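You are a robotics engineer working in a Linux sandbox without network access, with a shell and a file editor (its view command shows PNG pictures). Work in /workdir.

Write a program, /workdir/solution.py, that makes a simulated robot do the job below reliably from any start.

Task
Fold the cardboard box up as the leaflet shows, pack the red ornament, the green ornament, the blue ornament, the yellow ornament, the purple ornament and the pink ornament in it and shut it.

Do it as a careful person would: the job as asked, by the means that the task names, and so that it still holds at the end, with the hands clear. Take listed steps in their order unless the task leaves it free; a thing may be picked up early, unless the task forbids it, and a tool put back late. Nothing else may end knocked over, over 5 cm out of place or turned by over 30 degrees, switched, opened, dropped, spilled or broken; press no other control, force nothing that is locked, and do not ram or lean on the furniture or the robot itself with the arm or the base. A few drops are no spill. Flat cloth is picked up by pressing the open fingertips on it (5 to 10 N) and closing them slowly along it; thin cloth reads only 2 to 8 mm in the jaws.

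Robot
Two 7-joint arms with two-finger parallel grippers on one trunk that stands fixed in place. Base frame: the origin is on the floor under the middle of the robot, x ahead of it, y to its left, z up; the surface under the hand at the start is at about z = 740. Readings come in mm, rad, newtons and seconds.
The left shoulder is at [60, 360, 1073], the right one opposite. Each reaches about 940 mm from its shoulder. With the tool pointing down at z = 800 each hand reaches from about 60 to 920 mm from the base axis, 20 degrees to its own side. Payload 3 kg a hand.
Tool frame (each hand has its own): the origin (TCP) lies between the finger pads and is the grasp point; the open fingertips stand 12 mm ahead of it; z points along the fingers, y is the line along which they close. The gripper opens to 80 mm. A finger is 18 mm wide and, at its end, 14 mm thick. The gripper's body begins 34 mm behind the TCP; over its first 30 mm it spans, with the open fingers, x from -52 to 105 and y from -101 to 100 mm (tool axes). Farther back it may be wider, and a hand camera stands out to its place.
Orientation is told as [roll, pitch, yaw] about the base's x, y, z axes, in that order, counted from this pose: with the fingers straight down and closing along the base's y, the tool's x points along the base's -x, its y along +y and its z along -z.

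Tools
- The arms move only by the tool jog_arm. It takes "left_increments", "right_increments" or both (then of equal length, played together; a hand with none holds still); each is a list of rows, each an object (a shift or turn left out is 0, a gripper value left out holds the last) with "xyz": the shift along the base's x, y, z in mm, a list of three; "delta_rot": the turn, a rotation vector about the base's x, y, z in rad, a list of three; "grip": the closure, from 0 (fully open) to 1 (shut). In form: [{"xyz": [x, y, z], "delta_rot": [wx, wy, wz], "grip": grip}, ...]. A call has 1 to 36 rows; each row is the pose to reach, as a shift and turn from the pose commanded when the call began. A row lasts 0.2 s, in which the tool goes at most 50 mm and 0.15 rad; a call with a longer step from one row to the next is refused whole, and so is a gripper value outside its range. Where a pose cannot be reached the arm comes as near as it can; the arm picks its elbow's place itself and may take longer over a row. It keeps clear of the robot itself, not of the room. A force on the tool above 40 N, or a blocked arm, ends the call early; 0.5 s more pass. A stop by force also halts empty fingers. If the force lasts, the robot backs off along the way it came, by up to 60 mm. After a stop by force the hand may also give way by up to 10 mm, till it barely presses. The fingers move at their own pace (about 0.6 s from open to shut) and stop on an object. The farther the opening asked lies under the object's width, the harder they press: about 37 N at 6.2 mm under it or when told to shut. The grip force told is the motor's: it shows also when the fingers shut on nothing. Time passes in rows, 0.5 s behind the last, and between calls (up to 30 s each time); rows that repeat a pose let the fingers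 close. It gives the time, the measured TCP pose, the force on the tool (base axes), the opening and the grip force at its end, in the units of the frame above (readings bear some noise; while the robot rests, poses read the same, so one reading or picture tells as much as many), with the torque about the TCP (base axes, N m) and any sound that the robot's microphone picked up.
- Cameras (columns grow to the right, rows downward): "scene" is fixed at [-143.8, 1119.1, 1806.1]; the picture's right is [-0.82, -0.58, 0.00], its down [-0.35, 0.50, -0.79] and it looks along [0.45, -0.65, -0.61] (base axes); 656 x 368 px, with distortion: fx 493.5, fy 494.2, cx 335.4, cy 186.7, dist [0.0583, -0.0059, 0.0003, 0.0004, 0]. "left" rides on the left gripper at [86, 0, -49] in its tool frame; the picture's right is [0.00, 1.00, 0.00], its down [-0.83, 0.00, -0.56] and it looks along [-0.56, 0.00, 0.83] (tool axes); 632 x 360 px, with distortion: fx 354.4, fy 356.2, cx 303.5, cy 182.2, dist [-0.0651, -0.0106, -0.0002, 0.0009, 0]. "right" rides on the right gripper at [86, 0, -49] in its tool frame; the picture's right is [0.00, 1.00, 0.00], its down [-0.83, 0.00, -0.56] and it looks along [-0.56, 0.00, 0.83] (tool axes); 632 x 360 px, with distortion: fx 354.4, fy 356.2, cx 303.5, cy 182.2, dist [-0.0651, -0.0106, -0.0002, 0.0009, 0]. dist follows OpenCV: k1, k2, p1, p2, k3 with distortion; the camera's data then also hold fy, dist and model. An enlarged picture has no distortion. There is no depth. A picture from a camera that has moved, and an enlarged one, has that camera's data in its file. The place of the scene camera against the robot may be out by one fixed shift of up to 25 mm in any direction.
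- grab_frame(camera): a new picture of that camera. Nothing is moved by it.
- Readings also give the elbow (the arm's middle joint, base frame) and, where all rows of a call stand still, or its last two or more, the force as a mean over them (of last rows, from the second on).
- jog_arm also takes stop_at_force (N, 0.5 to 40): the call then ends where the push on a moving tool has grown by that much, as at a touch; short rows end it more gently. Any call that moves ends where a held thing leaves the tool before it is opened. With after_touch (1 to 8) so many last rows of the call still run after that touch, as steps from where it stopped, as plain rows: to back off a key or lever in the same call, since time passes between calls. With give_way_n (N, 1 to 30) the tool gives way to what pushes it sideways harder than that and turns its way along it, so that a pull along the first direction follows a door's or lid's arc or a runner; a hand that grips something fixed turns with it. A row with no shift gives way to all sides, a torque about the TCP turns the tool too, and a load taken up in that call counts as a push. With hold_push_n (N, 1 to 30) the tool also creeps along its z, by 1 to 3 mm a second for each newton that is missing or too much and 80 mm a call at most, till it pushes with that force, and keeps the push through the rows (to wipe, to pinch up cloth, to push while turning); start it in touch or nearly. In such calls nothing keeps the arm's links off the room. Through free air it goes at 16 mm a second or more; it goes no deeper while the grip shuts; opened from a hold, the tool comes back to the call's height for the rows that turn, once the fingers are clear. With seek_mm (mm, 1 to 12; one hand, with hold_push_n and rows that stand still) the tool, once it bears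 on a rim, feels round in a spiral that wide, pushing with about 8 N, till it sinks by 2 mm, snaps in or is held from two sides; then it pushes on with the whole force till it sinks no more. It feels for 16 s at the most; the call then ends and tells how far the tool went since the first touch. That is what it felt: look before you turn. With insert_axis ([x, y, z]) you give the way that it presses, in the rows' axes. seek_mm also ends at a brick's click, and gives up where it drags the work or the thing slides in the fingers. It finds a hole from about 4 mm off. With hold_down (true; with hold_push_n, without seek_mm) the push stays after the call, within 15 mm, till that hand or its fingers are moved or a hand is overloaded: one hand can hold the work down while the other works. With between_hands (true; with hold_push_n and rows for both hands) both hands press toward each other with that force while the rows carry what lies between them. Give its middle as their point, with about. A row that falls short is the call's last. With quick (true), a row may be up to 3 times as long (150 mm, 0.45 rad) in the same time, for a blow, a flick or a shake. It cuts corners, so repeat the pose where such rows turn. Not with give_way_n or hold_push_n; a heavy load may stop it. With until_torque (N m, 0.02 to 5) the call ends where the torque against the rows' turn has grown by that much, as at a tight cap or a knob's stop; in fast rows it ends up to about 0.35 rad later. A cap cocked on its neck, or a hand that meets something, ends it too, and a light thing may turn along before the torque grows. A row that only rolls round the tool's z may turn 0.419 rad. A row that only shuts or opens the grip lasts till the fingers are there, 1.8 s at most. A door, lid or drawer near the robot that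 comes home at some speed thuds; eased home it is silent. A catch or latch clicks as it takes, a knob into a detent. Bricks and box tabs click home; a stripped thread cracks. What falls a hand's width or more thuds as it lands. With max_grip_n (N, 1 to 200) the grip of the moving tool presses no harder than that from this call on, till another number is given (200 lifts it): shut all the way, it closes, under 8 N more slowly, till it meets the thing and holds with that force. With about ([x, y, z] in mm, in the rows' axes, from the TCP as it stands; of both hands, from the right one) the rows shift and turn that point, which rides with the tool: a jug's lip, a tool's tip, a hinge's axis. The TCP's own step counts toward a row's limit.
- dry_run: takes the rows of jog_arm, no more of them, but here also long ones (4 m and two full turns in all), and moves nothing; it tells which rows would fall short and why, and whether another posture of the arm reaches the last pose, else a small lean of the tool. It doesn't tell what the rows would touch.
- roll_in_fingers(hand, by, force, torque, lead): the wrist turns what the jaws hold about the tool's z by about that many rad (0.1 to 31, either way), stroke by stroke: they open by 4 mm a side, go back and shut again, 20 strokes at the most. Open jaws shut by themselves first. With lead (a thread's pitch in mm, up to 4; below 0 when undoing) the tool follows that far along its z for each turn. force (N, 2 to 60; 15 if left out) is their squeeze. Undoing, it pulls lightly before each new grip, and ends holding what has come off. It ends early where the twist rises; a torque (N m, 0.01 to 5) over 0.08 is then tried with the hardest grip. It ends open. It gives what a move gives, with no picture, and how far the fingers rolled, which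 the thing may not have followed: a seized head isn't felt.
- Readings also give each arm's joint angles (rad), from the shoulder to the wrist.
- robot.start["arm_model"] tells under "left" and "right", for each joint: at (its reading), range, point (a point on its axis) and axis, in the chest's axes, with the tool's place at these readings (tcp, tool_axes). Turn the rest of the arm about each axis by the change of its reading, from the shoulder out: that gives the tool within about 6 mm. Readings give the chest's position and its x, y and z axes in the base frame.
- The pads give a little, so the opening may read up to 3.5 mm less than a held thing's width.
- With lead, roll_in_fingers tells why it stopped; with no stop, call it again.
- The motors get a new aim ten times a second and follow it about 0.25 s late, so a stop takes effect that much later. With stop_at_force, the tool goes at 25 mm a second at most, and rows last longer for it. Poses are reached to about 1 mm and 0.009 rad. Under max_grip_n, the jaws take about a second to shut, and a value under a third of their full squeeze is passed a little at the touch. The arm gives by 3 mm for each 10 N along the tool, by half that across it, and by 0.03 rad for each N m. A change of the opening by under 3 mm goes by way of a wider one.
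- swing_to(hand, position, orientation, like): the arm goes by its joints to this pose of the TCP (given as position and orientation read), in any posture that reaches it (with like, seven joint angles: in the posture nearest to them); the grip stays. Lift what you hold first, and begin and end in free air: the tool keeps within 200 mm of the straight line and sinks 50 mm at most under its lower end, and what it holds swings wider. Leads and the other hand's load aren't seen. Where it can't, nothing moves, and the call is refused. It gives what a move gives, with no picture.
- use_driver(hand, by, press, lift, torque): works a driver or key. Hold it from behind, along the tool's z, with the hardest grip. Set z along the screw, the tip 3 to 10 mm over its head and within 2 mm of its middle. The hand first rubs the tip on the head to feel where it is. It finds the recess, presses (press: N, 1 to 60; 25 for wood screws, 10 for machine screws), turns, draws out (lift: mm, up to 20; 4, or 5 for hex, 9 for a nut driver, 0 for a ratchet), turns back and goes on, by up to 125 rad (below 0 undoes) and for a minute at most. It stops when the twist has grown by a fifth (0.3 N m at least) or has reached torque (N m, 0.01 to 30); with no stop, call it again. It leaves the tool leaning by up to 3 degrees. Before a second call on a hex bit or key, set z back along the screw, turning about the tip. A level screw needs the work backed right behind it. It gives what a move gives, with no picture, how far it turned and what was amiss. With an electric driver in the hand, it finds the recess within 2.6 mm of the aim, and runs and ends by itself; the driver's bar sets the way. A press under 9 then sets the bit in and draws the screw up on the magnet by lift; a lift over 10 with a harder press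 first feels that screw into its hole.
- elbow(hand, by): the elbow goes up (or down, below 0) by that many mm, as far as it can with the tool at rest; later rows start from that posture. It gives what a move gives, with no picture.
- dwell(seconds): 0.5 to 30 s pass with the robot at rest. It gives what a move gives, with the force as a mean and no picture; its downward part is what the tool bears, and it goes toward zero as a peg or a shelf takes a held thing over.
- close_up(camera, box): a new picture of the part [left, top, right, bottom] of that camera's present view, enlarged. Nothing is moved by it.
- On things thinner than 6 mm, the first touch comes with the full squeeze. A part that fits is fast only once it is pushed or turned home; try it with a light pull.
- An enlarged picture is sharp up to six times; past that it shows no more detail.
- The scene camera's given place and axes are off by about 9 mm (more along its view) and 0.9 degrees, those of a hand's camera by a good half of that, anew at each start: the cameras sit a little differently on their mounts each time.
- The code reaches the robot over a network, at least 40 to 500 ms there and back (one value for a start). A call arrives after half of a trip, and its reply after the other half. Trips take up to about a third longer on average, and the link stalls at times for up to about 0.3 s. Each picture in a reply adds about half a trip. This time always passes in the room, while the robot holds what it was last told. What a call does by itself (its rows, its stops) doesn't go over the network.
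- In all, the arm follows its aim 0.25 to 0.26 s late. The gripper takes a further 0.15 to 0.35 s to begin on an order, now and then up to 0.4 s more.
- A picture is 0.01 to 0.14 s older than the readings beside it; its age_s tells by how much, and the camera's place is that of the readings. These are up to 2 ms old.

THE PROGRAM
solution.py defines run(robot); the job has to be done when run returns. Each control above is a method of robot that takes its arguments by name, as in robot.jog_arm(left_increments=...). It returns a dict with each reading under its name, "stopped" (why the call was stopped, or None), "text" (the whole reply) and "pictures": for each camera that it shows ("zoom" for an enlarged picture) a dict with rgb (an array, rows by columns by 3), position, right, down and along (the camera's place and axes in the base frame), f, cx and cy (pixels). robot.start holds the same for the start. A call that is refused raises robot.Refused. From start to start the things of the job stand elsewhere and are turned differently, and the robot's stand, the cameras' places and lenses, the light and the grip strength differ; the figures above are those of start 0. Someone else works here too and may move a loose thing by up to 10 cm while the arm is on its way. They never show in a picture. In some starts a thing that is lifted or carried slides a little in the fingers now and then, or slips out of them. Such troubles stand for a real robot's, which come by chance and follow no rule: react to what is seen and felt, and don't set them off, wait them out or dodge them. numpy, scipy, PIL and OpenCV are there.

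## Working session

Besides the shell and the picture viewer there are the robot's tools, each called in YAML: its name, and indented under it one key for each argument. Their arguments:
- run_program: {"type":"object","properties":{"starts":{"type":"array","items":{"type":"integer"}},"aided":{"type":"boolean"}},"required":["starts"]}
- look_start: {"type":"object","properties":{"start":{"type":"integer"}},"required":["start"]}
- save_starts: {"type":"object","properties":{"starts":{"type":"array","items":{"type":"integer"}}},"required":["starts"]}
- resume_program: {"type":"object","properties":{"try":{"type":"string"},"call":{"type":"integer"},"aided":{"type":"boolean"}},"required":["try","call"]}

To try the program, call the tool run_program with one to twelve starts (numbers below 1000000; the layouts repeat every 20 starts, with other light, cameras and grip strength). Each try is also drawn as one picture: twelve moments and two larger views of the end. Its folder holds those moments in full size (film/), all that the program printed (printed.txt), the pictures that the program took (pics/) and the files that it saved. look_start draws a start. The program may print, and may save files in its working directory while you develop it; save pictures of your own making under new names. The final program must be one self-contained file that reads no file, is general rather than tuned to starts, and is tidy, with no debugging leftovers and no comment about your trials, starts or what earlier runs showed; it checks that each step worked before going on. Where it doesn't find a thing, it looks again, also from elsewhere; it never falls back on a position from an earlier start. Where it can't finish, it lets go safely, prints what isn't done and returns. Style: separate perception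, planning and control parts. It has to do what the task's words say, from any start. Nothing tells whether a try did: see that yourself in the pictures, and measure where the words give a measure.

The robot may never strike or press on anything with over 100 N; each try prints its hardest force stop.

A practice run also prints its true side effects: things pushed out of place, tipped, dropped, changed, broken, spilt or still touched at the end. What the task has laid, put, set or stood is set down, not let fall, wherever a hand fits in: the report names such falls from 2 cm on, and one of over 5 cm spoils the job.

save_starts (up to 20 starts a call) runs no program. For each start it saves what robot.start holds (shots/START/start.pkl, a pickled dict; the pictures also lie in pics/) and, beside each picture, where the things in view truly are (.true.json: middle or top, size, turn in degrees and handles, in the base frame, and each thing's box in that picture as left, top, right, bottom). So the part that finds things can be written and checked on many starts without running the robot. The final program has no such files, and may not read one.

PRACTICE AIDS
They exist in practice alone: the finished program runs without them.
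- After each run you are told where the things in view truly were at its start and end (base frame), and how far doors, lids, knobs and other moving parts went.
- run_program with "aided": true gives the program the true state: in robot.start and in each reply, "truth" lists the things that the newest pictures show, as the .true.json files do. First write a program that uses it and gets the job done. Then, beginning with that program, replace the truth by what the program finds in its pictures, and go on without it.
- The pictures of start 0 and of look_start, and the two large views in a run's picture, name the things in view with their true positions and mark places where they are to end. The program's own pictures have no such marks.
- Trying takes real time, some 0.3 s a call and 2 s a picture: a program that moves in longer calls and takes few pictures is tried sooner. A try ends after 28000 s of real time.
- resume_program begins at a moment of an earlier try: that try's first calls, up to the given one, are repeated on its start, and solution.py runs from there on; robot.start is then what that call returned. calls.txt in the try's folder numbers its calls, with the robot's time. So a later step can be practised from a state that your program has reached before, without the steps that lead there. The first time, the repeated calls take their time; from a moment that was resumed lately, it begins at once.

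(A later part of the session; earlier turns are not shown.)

```bash
cd /workdir; cat src/00_head.py src/10_model.py src/20_perception.py
```

```text
"""Fold a cardboard mailer box from its flat blank, pack six ornaments in it and shut it.

The file has five parts: geometry, the model of the box, perception, planning and control.
Lengths are in mm and angles in degrees.  The box frame has its origin on the table under the
middle of the box's base: u points to the lid, v to the left and w up.
"""
import math
from collections import namedtuple
from contextlib import suppress
from functools import partial
from itertools import product

import cv2
import numpy as np
from scipy import ndimage
from scipy.optimize import least_squares
from scipy.spatial.transform import Rotation

HANDS = ('left', 'right')
SIDE = {'left': 1, 'right': -1}
OTHER = {'left': 'right', 'right': 'left'}
TABLE_Z = 740.0


class Trouble(Exception):
    """A step cannot be finished."""


class Mishap(Trouble):
    """A try at a step went wrong; the step may be tried again."""


class OutOfReach(Mishap):
    """An arm cannot follow its path in its present posture."""


# ======================================================================================
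# Geometry
# ======================================================================================

def vec(*values):
    return np.array(values, float)


def sin(angle):
    return math.sin(math.radians(angle))


def cos(angle):
    return math.cos(math.radians(angle))


def unit(v):
    return v / np.linalg.norm(v, axis=-1, keepdims=True)


def turn(axis, angle):
    """Rotation matrix about a unit axis."""
    x, y, z = axis
    k = np.array([[0, -z, y], [z, 0, -x], [-y, x, 0]])
    return np.eye(3) + sin(angle) * k + (1 - cos(angle)) * k @ k


def heading(angle):
    """Unit vector in the u-w plane, raised by the angle from the u axis."""
    return vec(cos(angle), 0, sin(angle))


def circle(count):
    """So many points round a level unit circle."""
    return vec(*[(cos(angle), sin(angle), 0) for angle in np.arange(count) * 360 / count])


U, V, W = np.eye(3)
TOOL_DOWN = np.diag([-1.0, 1.0, -1.0])

Pose = namedtuple('Pose', 'position axes opening')


def rotation_between(start, end):
    return Rotation.from_matrix(end.axes @ start.axes.T).as_rotvec()


def blend(start, end, share):
    axes = Rotation.from_rotvec(share * rotation_between(start, end)).as_matrix() @ start.axes
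    return Pose(start.position + share * (end.position - start.position), axes, end.opening)


class Frame:
    """A place and a turn on the table."""

    def __init__(self, x, y, angle, z=TABLE_Z):
        self.origin, self.angle, self.axes = vec(x, y, z), angle, turn(W, angle)

    def to_base(self, points):
        return self.origin + points @ self.axes.T

    def to_local(self, points):
        return (points - self.origin) @ self.axes

    def moved(self, u=0.0, v=0.0, angle=0.0):
        x, y, z = self.to_base(vec(u, v, 0))
        return Frame(x, y, self.angle + angle, z)

    def towards(self, other, share):
        x, y, z = self.origin + share * (other.origin - self.origin)
        return Frame(x, y, self.angle + share * (other.angle - self.angle), z)

    def near(self, other, distance, angle):
        return np.linalg.norm(self.origin - other.origin) < distance and abs(self.angle - other.angle) < angle

    def path(self, poses):
        """Hand poses given in this frame, told in the base frame."""
        return [Pose(self.to_base(p.position), self.axes @ p.axes, p.opening) for p in poses]



# ======================================================================================
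# The box as the leaflet shows it: card panels joined by creases
# ======================================================================================

PLY = 1.4                                       # half the card's thickness
HALF_LENGTH, HALF_WIDTH = 69.0, 86.5            # the base, from its middle to its creases
SIDE_HEIGHT, WALL_HEIGHT, WALL_TOP = 38.5, 39.0, 6.0
EAR_HINGE, LID_LENGTH, LID_HALF_WIDTH = 66.0, 128.0, 82.0
ORNAMENT_RADIUS, ORNAMENT_HEIGHT = 21.0, 16.0

# In the flat blank a panel hangs on its parent at a crease that lies so far out in that direction.
Panel = namedtuple('Panel', 'parent outward crease outline')


def cut_blank():
    def symmetric(*half):
        return vec(*half, *[(u, -v) for u, v in reversed(half)])

    def ear(length):
        return vec((65.7, 89.4), (65.7, 123.1), (45.7 + length, 123.1), (65.7 + length, 113), (65.7 + length, 89.4))

    panels = {
        'base': Panel(None, U, 0, symmetric((-69.1, 86.5), (69.1, 86.5))),
        'front wall': Panel('base', -U, 69.1, symmetric((-109, 86.8), (-69.1, 86.8))),
        'wall top': Panel('front wall', -U, 108.2, symmetric((-115, 83.4), (-108.2, 83.4))),
        'inner wall': Panel('wall top', -U, 115, symmetric((-151.7, 80.4), (-115, 83.4))),
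        'back wall': Panel('base', U, 69.1, symmetric((69.1, 86), (109, 86))),
        'lid': Panel('back wall', U, 108.2, symmetric((108.2, 82.5), (235.8, 82.5))),
        'flap': Panel('lid', U, 235.6, symmetric((235.6, 77.1), (266.2, 65.2)))}
    side_wall = vec((-66.6, 86.5), (-66.6, 125), (66.6, 125), (66.6, 86.5))
    tab = vec((-151.7, 30), (-154.7, 32), (-154.7, 63), (-151.7, 65))
    wing = vec((113.5, 82), (116.6, 91), (123.6, 98.7), (133.8, 105.6), (147.3, 112.7), (216.7, 112.7), (228.9, 82))
    for hand, side in SIDE.items():
        panels[hand + ' side'] = Panel('base', side * V, 86.5, side_wall * (1, side))
        panels[hand + ' front ear'] = Panel(hand + ' side', -U, 65.7, ear(50.3) * (-1, side))
        panels[hand + ' back ear'] = Panel(hand + ' side', U, 65.7, ear(45.9) * (1, side))
        panels[hand + ' tab'] = Panel('inner wall', -U, 151.7, tab * (1, side))
        panels[hand + ' wing'] = Panel('lid', side * V, 82, wing * (1, side))
    return panels


PANELS = cut_blank()
NAMES = list(PANELS)


class Box:
    """Where the box stands and how far each panel is folded up."""

    def __init__(self, frame, folds=None):
        self.frame, self.folds = frame, {**dict.fromkeys(NAMES, 0.0), **(folds or {})}

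    def folded(self, folds):
        return Box(self.frame, {**self.folds, **folds})

    def placed(self, frame):
        return Box(frame, self.folds)

    def placements(self):
        """Rotations and shifts that take each panel from the flat blank to the base frame."""
        done = {None: (self.frame.axes, self.frame.to_base(PLY * W))}
        for name, panel in PANELS.items():
            axes, shift = done[panel.parent]
            fold = turn((panel.outward[1], -panel.outward[0], 0), self.folds[name])
            hinge = panel.crease * panel.outward
            done[name] = axes @ fold, shift + axes @ (hinge - fold @ hinge)
        return np.array([done[name][0] for name in NAMES]), np.array([done[name][1] for name in NAMES])

    def locate(self, panels, points):
        """Points of the flat blank, each on the panel with that index, in the base frame."""
        axes, shifts = self.placements()
        return np.einsum('nij,nj->ni', axes[panels], points) + shifts[panels]


def outline_normals(outline):
    """The outward normal of each edge of a convex outline."""
    step = np.roll(outline, -1, 0) - outline
    normals = unit(step[:, ::-1] * (1, -1))
    return normals * np.sign(np.sum(normals * (outline - outline.mean(0)), 1))[:, None]


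def prism(outline, low, high):
    """A convex solid as planes (normal, offset), always nine of them."""
    normals = outline_normals(outline)
    planes = [(*n, 0, n @ p) for n, p in zip(normals, outline)] + [(0, 0, -1, -low)]
    return vec(*planes, *[(0, 0, 1, high)] * (9 - len(planes)))


def moved_solids(solids, axes, shifts):
    normals = solids[..., :3] @ np.swapaxes(axes, -1, -2)
    return np.dstack([normals, solids[..., 3] + np.sum(normals * shifts[..., None, :], -1)])


def sample_edges(spacing=4.0):
    """Points along all panel outlines: the panel's index, the point, the way along and the way out."""
    rows = []
    for index, panel in enumerate(PANELS.values()):
        for start, end, out in zip(panel.outline, np.roll(panel.outline, -1, 0), outline_normals(panel.outline)):
            count = int(np.linalg.norm(end - start) / spacing)
            rows += [(index, *(start + (end - start) * (k + 0.5) / count), 0, *unit(end - start), 0, *out, 0)
                     for k in range(count)]
    rows = np.array(rows)
    return rows[:, 0].astype(int), rows[:, 1:4], rows[:, 4:7], rows[:, 7:]


def sample_faces(spacing=5.0):
    """Points all over the panels: the panel's index and the point."""
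    grid = np.mgrid[-160:270:spacing, -125:125:spacing, 0:1].reshape(3, -1).T
    panels, points = np.nonzero(np.all(PANEL_SOLIDS[..., :3] @ grid.T < PANEL_SOLIDS[..., 3:], 1))
    return np.concatenate([panels, EDGE_PANEL]), np.concatenate([grid[points], EDGE_POINT])


def block(x0, x1, y0, y1, z0, z1):
    return prism(vec((x0, y0), (x0, y1), (x1, y1), (x1, y0)), z0, z1)


PANEL_SOLIDS = np.array([prism(panel.outline, -PLY, PLY) for panel in PANELS.values()])
EDGE_PANEL, EDGE_POINT, EDGE_ALONG, EDGE_OUT = sample_edges()
EDGE_IS_CUT = np.all([(EDGE_PANEL == k) | np.any((EDGE_POINT + 0.45 * EDGE_OUT) @ solid[:, :3].T > solid[:, 3] + 0.3, 1)
                      for k, solid in enumerate(PANEL_SOLIDS)], 0)
CARD_PANEL, CARD_POINT = sample_faces()


def half_height(axis):
    """How far an ornament with that axis reaches below its middle."""
    return ORNAMENT_RADIUS * np.linalg.norm(axis[..., :2], axis=-1) + ORNAMENT_HEIGHT / 2 * np.abs(axis[..., 2])


def frame_round(axis):
    """Three perpendicular unit vectors as rows, the last of them the axis."""
    first = unit(np.cross(axis, U + 0.37 * V))
    return np.stack([first, np.cross(axis, first), axis], -2)


class Ornament(namedtuple('Ornament', 'middle axis')):
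    """A wooden disc.  Its axis points out of its coloured face."""

    def tilt(self):
        """How far it is from lying flat, on either face."""
        return math.degrees(math.acos(min(abs(self.axis[2]), 1)))

    def top(self):
        return self.middle[2] + half_height(self.axis)

    def face_up(self):
        return self.axis[2] > cos(2)

    def rims(self):
        """Points round its face and round its back."""
        ring = self.middle + ORNAMENT_RADIUS * circle(36) @ frame_round(self.axis)
        return np.stack([ring + side * ORNAMENT_HEIGHT / 2 * self.axis for side in (1, -1)])

    def gap(self, other):
        """The room between the two, seen from above."""
        return np.linalg.norm((self.middle - other.middle)[:2]) - 2 * ORNAMENT_RADIUS

    def covers(self, other):
        return self.top() > other.top() + 5 and self.gap(other) < -5

    def to_local(self, frame):
        return Ornament(frame.to_local(self.middle), self.axis @ frame.axes)

    def to_base(self, frame):
        return Ornament(frame.to_base(self.middle), frame.axes @ self.axis)


# The hand in its tool frame.
OPEN, SHUT = 80.0, 0.0
TIP, HALF_FINGER, FINGER = 12.0, 9.0, 14.0      # fingertip ahead of the TCP, half width, thickness
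CAMERA_PLACE, CAMERA_SLANT = (86.0, 0.0, -49.0), 34.2
FINGER_SOLIDS = np.array([block(-HALF_FINGER, HALF_FINGER, 0, FINGER, -34, TIP),
                          prism(vec((0, -5.5), (FINGER, -5.5), (26.5, -27), (26.5, -34), (0, -34)),
                                -HALF_FINGER, HALF_FINGER)[:, [2, 0, 1, 3]]])
BODY_SOLIDS = np.array([block(-20, 20, -101, 101, -45, -34), block(-31, 31, -101, 101, -115, -45),
                        block(-52, 0, -25, 25, -90, -45), block(0, 106, -26, 26, -90, -34), block(-57, 57, -57, 57, -330, -105)])


def hand_solids(pose, with_body=True):
    """The two fingers and, if wanted, the gripper's body, its camera and the wrist."""
    finger = moved_solids(FINGER_SOLIDS, np.eye(3), pose.opening / 2 * V)
    parts = [finger, finger * (1, -1, 1, 1)] + [BODY_SOLIDS] * with_body
    return moved_solids(np.concatenate(parts), pose.axes, pose.position)


def clearance(pose, points):
    """How far the hand stays from the nearest of the points."""
    solids = hand_solids(pose)
    return np.min(np.max(solids[..., :3] @ points.T - solids[..., 3:], 1))


# ======================================================================================
# Perception
# ======================================================================================

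CARD_TINT = 0.4                                 # how much redder than the table the card is, as log(red / blue)
FOUND, WELL_FOUND = 0.5, 0.6                    # shares of the box's outline


def sample(image, pixels, outside=0.0):
    """Values of an image between its pixels."""
    flat = pixels.reshape(-1, 2).astype(np.float32)
    padded = np.resize(flat, (math.ceil(max(len(flat), 1) / 1000), 1000, 2))
    values = cv2.remap(image, padded, None, cv2.INTER_LINEAR, borderValue=[outside] * 3)
    return values.reshape(-1, *image.shape[2:])[:len(flat)].reshape(*pixels.shape[:-1], *image.shape[2:])


def first_hit(eye, rays, solids):
    """For each ray the index of the nearest convex solid that it meets (-1 for none) and how far that is."""
    planes = solids.astype(np.float32)
    slope = planes[..., :3] @ rays.T.astype(np.float32)
    slope[np.abs(slope) < 1e-9] = 1e-9
    reach = (planes[..., 3] - planes[..., :3] @ eye.astype(np.float32))[..., None] / slope
    enter = np.where(slope < 0, reach, 0).max(1).clip(0)
    leave = np.where(slope > 0, reach, np.inf).min(1)
    depth = np.where(enter < leave, enter, np.inf)
    nearest = depth.min(0)
    return np.where(np.isfinite(nearest), depth.argmin(0), -1), nearest


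class Camera:
    """What is learnt about a hand camera: how it sits on its mount and how it shows the table's white."""

    def __init__(self):
        self.mount, self.white = np.zeros(6), None


class View:
    """A picture without distortion, with its camera and with the hands that hide parts of it."""

    def __init__(self, picture, camera, hands):
        self.camera, self.hands = camera, hands + (0, 0, 0, 5)
        self.place = vec(*picture['position'])
        self.axes = np.stack([unit(vec(*picture[name])) for name in ('right', 'down', 'along')], 1)
        self.focal, self.centre = vec(picture['f'], picture.get('fy', picture['f'])), vec(picture['cx'], picture['cy'])
        matrix = vec((self.focal[0], 0, self.centre[0]), (0, self.focal[1], self.centre[1]), (0, 0, 1))
        rgb = cv2.undistort(np.ascontiguousarray(picture['rgb']), matrix, vec(*picture.get('dist', [0] * 5)))
        self.size = vec(*rgb.shape[1::-1])
        self.rgb = cv2.GaussianBlur(rgb.astype(np.float32), (0, 0), 0.7)
        logs = np.log(self.rgb + 6)
        if camera.white is None:
            bright = logs[logs[..., 2] > np.percentile(logs[..., 2], 80)]
            camera.white = np.median(bright - bright.mean(1, keepdims=True), 0)
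        self.logs = logs - camera.white
        self.light, self.tint = self.logs.mean(2), self.logs[..., 0] - self.logs[..., 2]
        green = 2 * self.logs[..., 1] - self.logs[..., 0] - self.logs[..., 2]
        self.chroma = np.dstack([self.tint, green])
        self.card = np.clip(self.tint / CARD_TINT * 2 - 0.5, 0, 1) * np.clip((0.4 - np.abs(green)) / 0.16, 0, 1)
        ridges = cv2.morphologyEx(self.light, cv2.MORPH_BLACKHAT, cv2.getStructuringElement(cv2.MORPH_ELLIPSE, (9, 9)))
        self.ridges = cv2.GaussianBlur(ridges, (0, 0), 1)

    def eye(self):
        mount = self.camera.mount
        return self.place + self.axes @ mount[:3], self.axes @ Rotation.from_rotvec(np.radians(mount[3:])).as_matrix()

    def project(self, points):
        place, axes = self.eye()
        local = (points - place) @ axes
        return local[..., :2] / np.maximum(local[..., 2:], 1) * self.focal + self.centre

    def rays(self, pixels):
        flat = (pixels - self.centre) / self.focal
        return unit(np.concatenate([flat, np.ones_like(flat[..., :1])], -1)) @ self.eye()[1].T

    def at_height(self, pixels, z):
        place, rays = self.eye()[0], self.rays(pixels)
        return place + rays * (z - place[2]) / np.minimum(rays[..., 2:], -1e-3)

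    def contains(self, pixels, margin=3):
        return np.all((pixels > margin) & (pixels < self.size - 1 - margin), -1)

    def meets(self, pixels, box=None):
        """What each pixel shows and how far off: a panel's index, a higher one for a hand, or -1."""
        solids = self.hands if box is None else np.concatenate([moved_solids(PANEL_SOLIDS, *box.placements()), self.hands])
        return first_hit(self.eye()[0], self.rays(pixels), solids)


Edges = namedtuple('Edges', 'panels points pixels normals')


def projected_edges(view, box):
    """The outline points in a picture: the middle of the card's edge, how squarely the camera
    sees that edge, and the Edges at its outer rim.  A normal is a pixel long, or about a mm if that is more."""
    axes, shifts = (x[EDGE_PANEL] for x in box.placements())
    middle, along, out = (np.einsum('nij,nj->ni', axes, x) for x in (EDGE_POINT, EDGE_ALONG, EDGE_OUT))
    middle += shifts
    pixels = view.project(middle)
    normals = unit(view.project(middle + along) - pixels + 1e-9)[:, ::-1] * (1, -1)
    normals *= np.sign(np.sum(normals * (view.project(middle + out) - pixels), 1))[:, None]
    normals *= np.clip(330 / np.linalg.norm(middle - view.eye()[0], axis=1, keepdims=True), 1, 4)
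    face = np.sign(np.sum(normals * (view.project(middle + axes[..., 2]) - pixels), 1))[:, None]
    rim = Edges(EDGE_PANEL, EDGE_POINT + PLY * face * W, view.project(middle + PLY * face * axes[..., 2]), normals)
    return middle, np.sum(out * unit(view.eye()[0] - middle), 1), rim


def outer_edges(view, box):
    """The points of the box's outline against the background, with their normals in the picture."""
    edges = projected_edges(view, box)[2]
    for offset in (1.0, 4.0):
        free = view.meets(edges.pixels + offset * edges.normals, box)[0] < 0
        edges = Edges(*[x[free] for x in edges])
    return edges


def match_edges(view, edges, reach):
    """How far along its normal each outline point finds card ending against the table; nan where it doesn't."""
    steps = np.arange(-reach - 3, reach + 3.01, 0.5)
    pixels = edges.pixels[:, None] + steps[:, None] * edges.normals[:, None]
    card, blue = sample(view.card, pixels, np.nan), sample(view.rgb[..., 2], pixels, np.nan)
    rise = np.nan_to_num((blue[:, 2:] - blue[:, :-2])[:, 4:-4] / (blue[:, 10:] + 10))
    ends = np.nan_to_num(card[:, :-10] - card[:, 10:])
    steps = steps[5:-5]
    score = np.where(ends > 0.35, rise, 0) * np.exp(-0.5 * (steps / (reach + 1)) ** 2)
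    best, rows = score[:, 1:-1].argmax(1) + 1, np.arange(len(score))
    before, peak, after = (rise[rows, best + k] for k in (-1, 0, 1))
    offset = steps[best] + 0.25 * np.clip((before - after) / np.minimum(before - 2 * peak + after, -1e-6), -2, 2)
    return np.where(score[rows, best] > 0.04, offset, np.nan)


def fit_box(views, box, unsure=(), cameras=(), reaches=(12, 7, 4, 3)):
    """Fits the box's outline to the views by its place, its raised folds and the given cameras' mounts.

    The folds named as unsure may change much, the others little.  Returns the box and the share of
    its outline that was found where it should be.
    """
    folds = [name for name, panel in PANELS.items()
             if name in unsure or abs(box.folds[name]) > 5 or name == 'lid' and box.folds[panel.parent] > 5]

    def build(values):
        for k, camera in enumerate(cameras):
            camera.mount = values[3 + len(folds) + 6 * k:][:6]
        return Box(Frame(*values[:3]), {**box.folds, **dict(zip(folds, values[3:]))})

    def places(values, matches):
        state = build(values)
        return np.concatenate([np.sum(view.project(state.locate(e.panels, e.points)) * e.normals, 1)
                               / np.sum(e.normals ** 2, 1) for view, e in matches])

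    start = vec(*box.frame.origin[:2], box.frame.angle, *[box.folds[name] for name in folds], *[0] * 6 * len(cameras))
    spread = vec(30, 30, 10, *[12 if name in unsure else 2 for name in folds], *[3, 3, 3, .3, .3, .3] * len(cameras))
    values, found = start.copy(), 0.0
    values[3 + len(folds):] = np.ravel([camera.mount for camera in cameras])
    for reach in reaches:
        state = build(values)
        matches = [(view, outer_edges(view, state)) for view in views]
        matches = [(view, Edges(*[x[view.contains(e.pixels)] for x in e])) for view, e in matches]
        offsets = np.concatenate([match_edges(view, e, reach) for view, e in matches])
        good = np.isfinite(offsets)
        if good.sum() < 12:
            return box, 0.0
        now = places(values, matches)
        slopes = np.stack([(places(values + 0.01 * step, matches) - now) / 0.01 for step in np.eye(len(values))], 1)[good]
        change = np.zeros(len(values))
        for scale in np.geomspace(reach / 2, max(reach / 8, 0.5), 5):
            weighted = slopes.T / (1 + ((offsets[good] - slopes @ change) / scale) ** 2) / (3 * scale ** 2)
            change = np.linalg.solve(weighted @ slopes + np.diag(spread ** -2),
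                                     weighted @ offsets[good] + (start - values) / spread ** 2)
        values = values + change
        found = np.sum(np.abs(offsets[good] - slopes @ change) < 1.5) / len(offsets)
    return build(values), found


def search_box(views, box, span, turns):
    """The place, within the span and the turns of the given one, where the box's outline fits best."""
    shifts = np.stack(np.meshgrid(*[np.arange(-span, span + 1, 14.0)] * 2, [0]), -1).reshape(-1, 1, 3)
    angles = np.arange(-turns, turns + 1, 4.0)
    scores = np.zeros((len(angles), len(shifts)))
    for view in views:
        card = cv2.GaussianBlur(view.card, (0, 0), 3)
        edges = outer_edges(view, box)
        edges = Edges(*[x[::max(len(x) // 100, 1)] for x in edges])
        for k, angle in enumerate(angles):
            pixels = view.project(box.placed(box.frame.moved(angle=angle)).locate(edges.panels, edges.points) + shifts)
            step = sample(card, pixels - 9 * edges.normals, np.nan) - sample(card, pixels + 9 * edges.normals, np.nan)
            scores[k] += np.nansum(step, 1)
    k, shift = np.unravel_index(scores.argmax(), scores.shape)
    return box.placed(Frame(*(box.frame.origin + shifts[shift, 0])[:2], box.frame.angle + angles[k]))


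def edge_evidence(view, box):
    """How well the picture bears out the edges: as card ending against the table, or as dark cut lines."""
    middle, facing, rim = projected_edges(view, box)
    pixels = view.project(middle)
    shown = view.contains(pixels) & (view.meets(pixels, box)[1] > np.linalg.norm(middle - view.eye()[0], axis=1) - 6)
    inner, outer = (rim.pixels + side * 2 * rim.normals for side in (-1, 1))
    alone = view.meets(outer, box)[0] < 0
    dark = np.minimum(sample(view.ridges, pixels) / 0.2, 1.5) * np.clip(facing * 2, 0, 1)
    step = np.minimum(np.abs(sample(view.light, outer) - sample(view.light, inner)) / 0.5, 1)
    card = sample(view.card, inner)
    seen = np.where(alone, np.maximum(card - sample(view.card, outer), 0) * (1 + step) / 2, step / 2)
    return np.sum(shown * (alone | EDGE_IS_CUT) * (np.maximum(seen, dark) + card - 1.3))


def coverage(view, box):
    """How much more card than other things the box would cover in the picture."""
    pixels = np.mgrid[4:view.size[0] - 4:8, 4:view.size[1] - 4:8].reshape(2, -1).T
    shown = view.meets(pixels, box)[0]
    return np.sum(sample(view.card, pixels[(shown >= 0) & (shown < len(NAMES))]) - 0.5)


def search_lid(views, box):
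    """The angles of the back wall and the lid, roughly, at which the box covers the most card."""
    states = [box.folded({'back wall': wall, 'lid': lid}) for wall, lid in product(range(0, 91, 9), repeat=2)]
    return max(states, key=lambda state: sum(coverage(view, state) for view in views))


def measure_fold(views, box, name):
    """The angle at which the panel fits the views best."""
    def evidence(angle):
        state = box.folded({name: angle})
        return sum(edge_evidence(view, state) + coverage(view, state) for view in views)

    rough = max(range(-40, 131, 3) if 'ear' in name else range(-3, 116, 3), key=evidence)
    return max(rough + np.arange(-2.0, 2.1), key=evidence)


def track_box(views, box, expected, held):
    """Finds the box near where it was and measures the folds for which an angle is expected."""
    def better(*fits):
        return max(fits, key=lambda fit: fit[1])

    fit = fit_box(views, box.folded(expected))
    if fit[1] < WELL_FOUND and not held:
        fit = better(fit, fit_box(views, search_box(views, fit[0], 112, 32)))
    if 'lid' in expected:
        hinges = ('back wall', 'lid')
        fit = better(*[fit_box(views, start, hinges) for start in (fit[0], search_lid(views, fit[0]))])
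    box = fit[0]
    carriers = [fold for fold in expected if any(PANELS[other].parent == fold for other in expected)]
    for fold in [*expected, *carriers]:
        box = box.folded({fold: measure_fold(views, box, fold)})
    return fit_box(views, box) if expected else fit
```

```bash
cd /workdir; cat src/22_room.py src/24_ornaments.py src/40_arms.py src/50_bench.py
```

```text
def taken_cells(views, box):
    """A 2 mm grid round the flat blank, and which of its cells don't show bare table or the blank."""
    xs, ys = box.frame.origin[0] + np.arange(-260, 420, 2.0), box.frame.origin[1] + np.arange(-220, 221, 2.0)
    cells = np.stack(np.broadcast_arrays(xs[:, None], ys, TABLE_Z), -1)
    blank = np.zeros(cells.shape[:2], np.uint8)
    for panel in PANELS.values():
        corners = box.frame.to_base(np.pad(panel.outline, ((0, 0), (0, 1))))
        cv2.fillConvexPoly(blank, np.int32((corners[:, 1::-1] - (ys[0], xs[0])) / 2 + 0.5), 1)
    blank, near_blank = (ndimage.maximum_filter(blank, size) > 0 for size in (5, 15))
    seen, taken = np.zeros_like(blank), np.zeros_like(blank)
    for view in views:
        pixels = view.project(cells)
        shown = view.contains(pixels, 8) & ~blank
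        shown[shown] = view.meets(pixels[shown])[0] < 0
        tint, light = sample(cv2.GaussianBlur(view.tint, (0, 0), 1), pixels), sample(view.light, pixels)
        table, apart = shown & near_blank, shown & ~near_blank
        tinted = np.abs(tint - np.median(tint[table]))
        step = (ndimage.maximum_filter(np.where(apart, tint, -np.inf), 5)     # unlike a thing, a tinted light has no rim
                - ndimage.minimum_filter(np.where(apart, tint, np.inf), 5))
        taken |= shown & ((tinted > 0.25) | (np.minimum(tinted, step) > 0.05) | (light < np.median(light[table]) - 1)
                          | (ndimage.grey_closing(light, 5) - light > 0.15))
        seen |= shown
    return xs, ys, ~blank & (~seen | ndimage.binary_opening(taken, np.ones((2, 2))))


def free_span(places, taken, low, high):
    """The nearest taken places below low and above high."""
    return places[taken & (places < low)].max(initial=places[0]), places[taken & (places > high)].min(initial=places[-1])


def free_length(views, box):
    """The x of the table's near edge and of whatever stands beyond the blank."""
    xs, ys, taken = taken_cells(views, box)
    rows = ndimage.maximum_filter1d(taken[:, np.abs(ys - box.frame.origin[1]) < 130], 3, axis=0).mean(1) > 0.2
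    return free_span(xs, rows, box.frame.origin[0], box.frame.to_base(250 * U)[0])


def free_width(views, box, x):
    """The y of the things to the right and to the left of the blank, around that x."""
    xs, ys, taken = taken_cells(views, box)
    y = box.frame.origin[1]
    return free_span(ys, taken[np.abs(xs - x) < 60].mean(0) > 0.15, y - 90, y + 90)


# ---- The ornaments: wooden discs with a coloured face inside a pale rim

COLOURS = {'red': (0.85, -0.6), 'green': (0.03, 0.62), 'blue': (-0.5, -0.1), 'yellow': (1.0, 0.6),
           'purple': (-0.1, -0.56), 'pink': (0.3, -0.38)}
PLAIN = ((0, 0), (0.25, 0.06), (0.45, 0.08), (0.7, 0.12), (1.0, 0.14))      # white, pale wood and card
FACE_RADIUS, FACE_LEVEL = 18.0, 21.0


def fit_face(view, colour, centre):
    """Fits a level circle to the face's outline.  Returns its centre and the share of the outline that fits.

    Only from near by does the circle's size tell its height.
    """
    ring = circle(60)
    contrast = vec(*COLOURS[colour]) - PLAIN[1]
    strength = ((view.chroma - PLAIN[1]) @ contrast / (contrast @ contrast)).astype(np.float32)
    height, found = centre[2], 0.0
    slack = 12 if np.linalg.norm(centre - view.place) < 190 else 0.01
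    for reach in (7, 3):
        radii = FACE_RADIUS + np.arange(-reach, reach, 0.25)
        pixels = view.project(centre + radii[:, None] * ring[:, None])
        values = np.clip(sample(strength, pixels, np.nan), 0, 1)
        fall = np.nan_to_num(values[:, :-6] - values[:, 6:]) * np.linspace(1, 1.3, len(radii) - 6)
        edge = pixels[np.arange(len(ring)), fall.argmax(1) + 3][fall.max(1) > 0.35]
        if len(edge) < 12:
            return centre, 0.0

        def misses(c):
            return np.append(np.linalg.norm(view.at_height(edge, c[2]) - c, axis=1) - FACE_RADIUS, (c[2] - height) / slack)

        fit = least_squares(misses, centre, loss='cauchy', f_scale=0.4)
        centre, found = fit.x, np.sum(np.abs(fit.fun[:-1]) < 1.2) / len(ring)
    return centre, found


def colour_masks(view):
    shades = vec(*COLOURS.values(), *PLAIN).astype(np.float32)
    nearest = np.sum((view.chroma[..., None, :] - shades) ** 2, -1).argmin(-1)
    return {colour: ((nearest == index) & (view.light > 3.1)).astype(np.uint8) for index, colour in enumerate(COLOURS)}


def round_patches(view, mask, z):
    """The middles of the mask's patches that would be as big as an ornament's face at that height."""
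    closed = cv2.morphologyEx(mask, cv2.MORPH_CLOSE, np.ones((3, 3)))
    for contour in cv2.findContours(closed, cv2.RETR_EXTERNAL, cv2.CHAIN_APPROX_SIMPLE)[0]:
        hull = cv2.convexHull(contour)[:, 0]
        outline = view.at_height(hull.astype(float), z)[:, :2].astype(np.float32)
        middle, radius = cv2.minEnclosingCircle(outline)
        if len(hull) > 4 and 14 < radius < 26 and cv2.contourArea(outline) > 550:
            if mask[cv2.fillConvexPoly(np.zeros_like(mask), hull, 1) > 0].mean() > 0.45:
                yield vec(*middle, z)


def find_ornaments(view, levels):
    """The ornaments that lie face up in the view.  Their faces are expected at those levels above the table."""
    ornaments = {}
    for colour, mask in colour_masks(view).items():
        fits = [fit_face(view, colour, middle) for middle in round_patches(view, mask, TABLE_Z + levels.get(colour, FACE_LEVEL))]
        face, found = max(fits, key=lambda fit: fit[1], default=(None, 0))
        if found > 0.45:
            ornaments[colour] = Ornament(face - ORNAMENT_HEIGHT / 2 * W, W)
    return ornaments


# ---- An ornament that has fallen may lie any way up; it is found by its colour and its bark

def sample_ornament(spacing=4.0):
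    """Points spread evenly over an ornament's face, back and side, their normals, and which are coloured."""
    grid = np.mgrid[-20:21:spacing, -20:21:spacing, 0:1].reshape(3, -1).T
    face, back = (grid[np.linalg.norm(grid, axis=1) < radius] for radius in (FACE_RADIUS, ORNAMENT_RADIUS))
    ring = circle(round(2 * math.pi * ORNAMENT_RADIUS / spacing))
    levels = np.arange((spacing - ORNAMENT_HEIGHT) / 2, ORNAMENT_HEIGHT / 2, spacing)
    points = [face + ORNAMENT_HEIGHT / 2 * W, back - ORNAMENT_HEIGHT / 2 * W] + [ORNAMENT_RADIUS * ring + w * W for w in levels]
    normals = np.concatenate([0 * face + W, 0 * back - W] + [ring] * len(levels))
    return np.concatenate(points), normals, np.arange(len(normals)) < len(face)


def stray_maps(view, colour, others):
    """How much each pixel looks like that colour, and like bark that belongs to none of the others."""
    tint, green = cv2.split(cv2.GaussianBlur(view.chroma, (0, 0), 1))
    bark = np.clip(np.min([(0.02 - green) / 0.05, (green + 0.3) / 0.08, (tint - 0.12) / 0.1, (view.light - 2.4) / 0.4], 0), 0, 1)
    for other in others:
        rims, own = np.clip(view.project(other.rims()), -2000, 2000).astype(np.int32), np.zeros_like(bark)
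        cv2.fillConvexPoly(own, cv2.convexHull(rims.reshape(-1, 2)), 1)
        if other.axis[2] > 0:
            cv2.fillConvexPoly(own, rims[0], 0)
        bark *= 1 - 0.6 * own
    return cv2.morphologyEx(colour_masks(view)[colour], cv2.MORPH_CLOSE, np.ones((9, 9))).astype(np.float32), bark


def spot_stray(view, colour, others, places):
    """That one of the places at which the view most likely shows the ornament, if any."""
    def share(image, radii):
        return sample(image, view.project(places[:, None] + np.concatenate([r * circle(12) for r in radii]))).mean(1)

    coloured, bark = stray_maps(view, colour, others)
    inside = np.maximum(coloured, bark)
    scores = (share(inside, (3, 6, 9)) - share(coloured, (34,))) * (view.meets(view.project(places))[0] < 0)
    return places[np.argmax(scores + share(inside, (14, 18)) / 2)] if scores.max() > 0.7 else None


def fit_stray(views, colour, others, box, spot):
    """The ornament near that spot that fits the views best, and how well it does (1 at most)."""
    points, normals, coloured = sample_ornament()
    maps = []
    for view in views:
        pixels = np.mgrid[:view.size[1]:4, :view.size[0]:4][::-1].transpose(1, 2, 0)
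        shown, depth = view.meets(pixels.reshape(-1, 2), box)
        free = (depth > np.linalg.norm(spot - view.place) - 15) | (shown == NAMES.index('base'))
        free = cv2.resize(free.reshape(pixels.shape[:2]).astype(np.float32), view.light.shape[::-1])
        maps.append(np.dstack([(2 * image - 1) * free for image in stray_maps(view, colour, others)]))

    def merits(middles, axes):
        frames, total = frame_round(axes), 0
        for view, image in zip(views, maps):
            sight = view.place - middles
            size = np.sum((view.place - spot) ** 2) / np.sum(sight ** 2, 1)
            facing = np.maximum(np.sum(normals @ frames * unit(sight)[:, None], 2), 0)
            values = sample(image, view.project(middles[:, None] + points @ frames))
            total += size * np.sum(facing * np.where(coloured, values[..., 0], values[..., 1]), 1)
        return total / len(views) / np.sum(normals[:, 2] < 0)

    random = np.random.default_rng(0)
    middles, axes = spot[None], W[None]
    for shift, swing, count in ((10, 9, 4000), (5, 0.4, 40), (3, 0.25, 30), (2, 0.15, 20), (1, 0.1, 20), (0.6, 0.05, 20)):
        middles, axes = (np.repeat(x, count, 0) for x in (middles, axes))
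        middles, axes = middles + random.normal(0, shift, middles.shape), unit(axes + random.normal(0, swing, axes.shape))
        middles[:, 2] = np.maximum(middles[:, 2], TABLE_Z + half_height(axes))
        found = merits(middles, axes) - (middles[:, 2] - TABLE_Z) / 220        # in doubt, it lies low
        best = np.argsort(-found)[:30]
        middles, axes = middles[best], axes[best]
    return Ornament(middles[0], axes[0]), found[best[0]]


# ======================================================================================
# Control: the arms
# ======================================================================================

ROW_LENGTH, ROW_TURN, ROWS_A_CALL = 45.0, 0.14, 36


class Arms:
    """Plays paths of hand poses, given in the base frame, and keeps the latest readings."""

    def __init__(self, robot):
        self.robot, self.reading = robot, robot.start
        self.aim = {hand: self.pose(hand) for hand in HANDS}
        self.halted = {}                        # the openings at which stops have left the jaws
        self.heard = ''

    def pose(self, hand):
        axes = Rotation.from_euler('xyz', self.reading[hand + '_orientation']).as_matrix() @ TOOL_DOWN
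        return Pose(vec(*self.reading[hand + '_position']), axes, self.reading[hand + '_opening'])

    def force(self, hand):
        return vec(*self.reading[hand + '_wrist_force'])

    def picture(self, camera):
        return self.robot.grab_frame(camera=camera)['pictures'][camera]

    def move(self, paths, step=ROW_LENGTH, rest=0, **options):
        """Moves the hands together through equally long paths.  True if a touch ended the move."""
        rows = self._rows(paths, step)
        rows += rows[-1:] * rest
        while rows:
            call = rows[:ROWS_A_CALL]
            increments = {hand + '_increments': [self._increment(hand, row[hand]) for row in call] for hand in paths}
            self._note(self.robot.jog_arm(**increments, **options))
            stopped, text = self.reading['stopped'], self.reading['text']
            if not stopped and 'out of reach' not in text:
                self.aim.update(call[-1])
                rows = rows[len(call):]
                continue
            if 'as much as was asked' in text:
                for hand in paths:
                    self._stopped_on_way(hand, call[-1][hand])
                return True
            for hand in paths:
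                self.aim[hand] = self.pose(hand)._replace(opening=call[0][hand].opening)
                self.halted[hand] = self.pose(hand).opening
            if not stopped:
                raise OutOfReach('a place is out of reach')
            if 'held thing' not in text:
                raise Mishap('the arm was stopped: %s' % stopped)
            rows = self._rows({hand: [row[hand] for row in rows[self._last_row() - 1:]] for hand in paths}, step)
        return False

    def swing(self, hand, pose, posture):
        """Goes to the pose by the joints, into the posture nearest to the given one."""
        orientation = Rotation.from_matrix(pose.axes @ TOOL_DOWN.T).as_euler('xyz')
        try:
            self._note(self.robot.swing_to(hand=hand, position=pose.position.tolist(),
                                           orientation=orientation.tolist(), like=list(posture)))
        except self.robot.Refused:
            raise OutOfReach('the %s arm finds no way to its place' % hand)
        if self.reading['stopped']:
            self.aim[hand] = self.pose(hand)
            raise Mishap('the arm was stopped: %s' % self.reading['stopped'])
        self.aim[hand] = pose._replace(opening=self.aim[hand].opening)

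    def _rows(self, paths, step):
        rows, last = [], {hand: self.aim[hand] for hand in paths}
        for poses in zip(*paths.values()):
            goal = dict(zip(paths, poses))
            count = math.ceil(max(max(np.linalg.norm(goal[hand].position - last[hand].position) / step,
                                      np.linalg.norm(rotation_between(last[hand], goal[hand])) / ROW_TURN, 1)
                                  for hand in paths))
            rows += [{hand: blend(last[hand], goal[hand], (k + 1) / count) for hand in paths} for k in range(count)]
            last = goal
        return rows

    def _increment(self, hand, pose):
        row = {'xyz': (pose.position - self.aim[hand].position).tolist(),
               'delta_rot': rotation_between(self.aim[hand], pose).tolist()}
        if abs(pose.opening - self.halted.get(hand, math.inf)) > 3:     # for a smaller change they would open wide first
            self.halted.pop(hand, None)
            row['grip'] = float(np.clip(1 - pose.opening / OPEN, 0, 1))
        return row

    def _stopped_on_way(self, hand, goal):
        aim = self.aim[hand]
        way = goal.position - aim.position
        self.aim[hand] = blend(aim, goal, (self.pose(hand).position - aim.position) @ way / max(way @ way, 1e-9))

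    def _last_row(self):
        return int(self.reading['text'].split('stopped in row ')[1].split()[0])

    def _note(self, reading):
        self.reading = reading
        self.heard += ' '.join(line for line in reading['text'].split('\n') if line.startswith('heard'))


# ======================================================================================
# Control: hands and eyes at the box
# ======================================================================================

ELBOW_UP, ELBOW_OUT = (0, 0, 0, 2.3, 0, 0.8, -1.5), (1.7, -1, -1.4, 2.5, -1, 1.3, -0.6)
POSTURE = {'left': ELBOW_OUT, 'right': ELBOW_UP}
CLEAR_HEIGHT = 100.0                            # above this the fingers pass over the box


class Bench:
    """Moves the hands along paths in the box frame, holds the box and keeps track of it by sight."""

    def __init__(self, robot):
        self.arms = Arms(robot)
        self.cameras = {hand: Camera() for hand in HANDS}
        self.box = Box(Frame(500, 140, 0))
        self.holder, self.grasp = None, None
        self.doubted = None                     # the place of the box that a check from near by has called in question
        self.room = None                        # the x of the table's near and far end, and the y of the free lane

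    # ---- Moving

    def move(self, paths, rest=1, frame=None, **options):
        """Plays paths that are laid out for the left hand; a shorter one waits at its end."""
        count = max(len(path) for path in paths.values())
        frame = frame or self.box.frame
        return self.arms.move({hand: frame.path(mirrored(hand, path + path[-1:] * (count - len(path))))
                               for hand, path in paths.items()}, rest=rest, **options)

    def slide(self, poses, goal, **options):
        """Moves hands that keep their places on the box, so that it goes to the goal."""
        frames = slide_frames(self.box.frame, goal)
        self.arms.move({hand: [frame.path(mirrored(hand, [pose]))[0] for frame in frames] for hand, pose in poses.items()},
                       rest=1, **options)

    def swing(self, hand, pose, posture):
        self.arms.swing(hand, self.box.frame.path(mirrored(hand, [pose]))[0], posture)

    def local(self, hand, pose):
        """A pose of the base frame as the paths tell it."""
        frame = self.box.frame
        return mirrored(hand, [Pose(frame.to_local(pose.position), frame.axes.T @ pose.axes, pose.opening)])[0]

    def aim(self, hand):
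        return self.local(hand, self.arms.aim[hand])

    def pose(self, hand):
        return self.local(hand, self.arms.pose(hand))

    def force(self, hand):
        return self.arms.force(hand) @ self.box.frame.axes * (1, SIDE[hand], 1)

    def stand_by(self, *hands, pose=None):
        """Lifts the hands clear and brings them, in their usual posture, to where they see the box."""
        pose = pose or watch_pose()
        paths = {}
        for hand in hands:
            u, v, w = self.aim(hand).position
            back = [low_pass_pose()] if v < -30 and u < 0 else []
            paths[hand] = [shifted(self.aim(hand), w=max(CLEAR_HEIGHT - w, 0)), *back, pose]
        try:
            self.move(paths, rest=0)
        except OutOfReach:
            if any(self.pose(hand).position[2] < CLEAR_HEIGHT - 10 for hand in hands):
                raise
        for hand in hands:
            self.swing(hand, pose, POSTURE[hand])

    # ---- Looking

    def view(self, hand):
        solids = np.concatenate([hand_solids(self.arms.pose(other), other != hand) for other in HANDS])
        return View(self.arms.picture(hand), self.cameras[hand], solids)

    def watching(self):
        return lid_watch_pose() if self.box.folds['back wall'] > 20 else watch_pose()

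    def look(self, hands, expected=None):
        """Finds the box anew, if need be from higher up, and measures the folds that are expected to have changed."""
        expected = expected or {}
        for next_try in (watch_pose(0, 125, 380), None):
            box, found = track_box([self.view(hand) for hand in hands], self.box, expected, bool(self.holder))
            if found > FOUND:
                self.box = self.box.placed(box.frame).folded({fold: box.folds[fold] for fold in expected})
                return
            if next_try:
                self.stand_by(*hands, pose=next_try)
        raise Mishap('the box is not in sight')

    def check_place(self, hands):
        """Makes sure that the box is still where it was, and returns the frame in which it is seen now."""
        box, found = fit_box([self.view(hand) for hand in hands], self.box)
        if found > FOUND and box.frame.near(self.box.frame, 5, 2):
            return box.frame
        doubted, self.doubted = self.doubted, None
        if doubted and doubted.near(self.box.frame, 3, 1.5):        # a better look has borne the place out since
            return self.box.frame
        self.doubted = self.box.frame
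        raise Mishap('the box is not where it was')

    def hover(self, paths):
        """Brings the hands over the box and checks its place before they go down."""
        self.move(paths)
        self.check_place(HANDS)

    # ---- Holding

    def working_frame(self):
        near, far, y = self.room
        return Frame(working_x(near, far, self.box), y, 0)

    def hold(self, hand, grasp):
        """Holds the box with that hand in that grasp, the other hand standing by."""
        if (self.holder, self.grasp) == (hand, grasp):
            return
        if self.holder:
            last = self.holder
            self.release()
            self.stand_by(last, pose=self.watching())
            self.look(HANDS)
        if GRASPS[grasp].opening == OPEN:
            self.press(hand, grasp)
        else:
            self.pinch(hand, grasp)

    def press(self, hand, grasp):
        """Holds the blank down."""
        pose = GRASPS[grasp]
        if grasp == 'lid':                      # the other arm has to reach in under this one
            self.swing(hand, watch_pose(120), ELBOW_UP)
        self.hover({hand: [shifted(pose, w=60)]})
        self.move({hand: [shifted(pose, w=w) for w in (35, 20, 10, 6)]}, rest=0)
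        if not self.move({hand: [shifted(pose, w=-6)]}, step=1.5, rest=0, stop_at_force=4):
            raise Mishap('the holding hand did not meet the card')
        self.holder, self.grasp = hand, grasp
        self.move({hand: [self.aim(hand)]}, rest=4, hold_push_n=24, hold_down=True, insert_axis=[0, 0, -1])

    def pinch(self, hand, grasp):
        """Takes the box by its double front wall and slides it to where there is most room."""
        pose, goal = GRASPS[grasp], self.working_frame()
        self.hover({hand: [shifted(pose, w=68, opening=30)]})
        self.move({hand: [shifted(pose, w=23, opening=30)]}, rest=0)
        self.move({hand: [shifted(pose, opening=30)]}, step=12)
        self.holder, self.grasp = hand, grasp
        self.move({hand: [pose]})
        if not 4 < self.pose(hand).opening < 13:
            raise Mishap('the fingers missed the front wall')
        if not self.box.frame.near(goal, 15, 5):
            self.slide({hand: pose}, goal)
            self.box = self.box.placed(goal)
            self.stand_by(OTHER[hand], pose=self.watching())
            self.look([OTHER[hand]])

    def leave_in_place(self, folds=()):
        """Lets the box stand free where there is most room, and measures those folds."""
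        self.release()
        self.stand_by(*HANDS, pose=lid_watch_pose())
        self.look(HANDS, {fold: self.box.folds[fold] for fold in folds})
        if not self.box.frame.near(self.working_frame(), 25, 8):
            self.pinch('left', 'corner')
            self.release()
            self.stand_by('left', pose=lid_watch_pose())
            self.look(HANDS)

    def release(self):
        """The holding hand lets go and rises clear."""
        hand, self.holder = self.holder, None
        if hand:
            pose = self.aim(hand)
            if GRASPS[self.grasp].opening == SHUT:
                pose = pose._replace(opening=30)
                self.move({hand: [pose]})
            self.move({hand: [shifted(pose, w=75)]}, rest=0)
```

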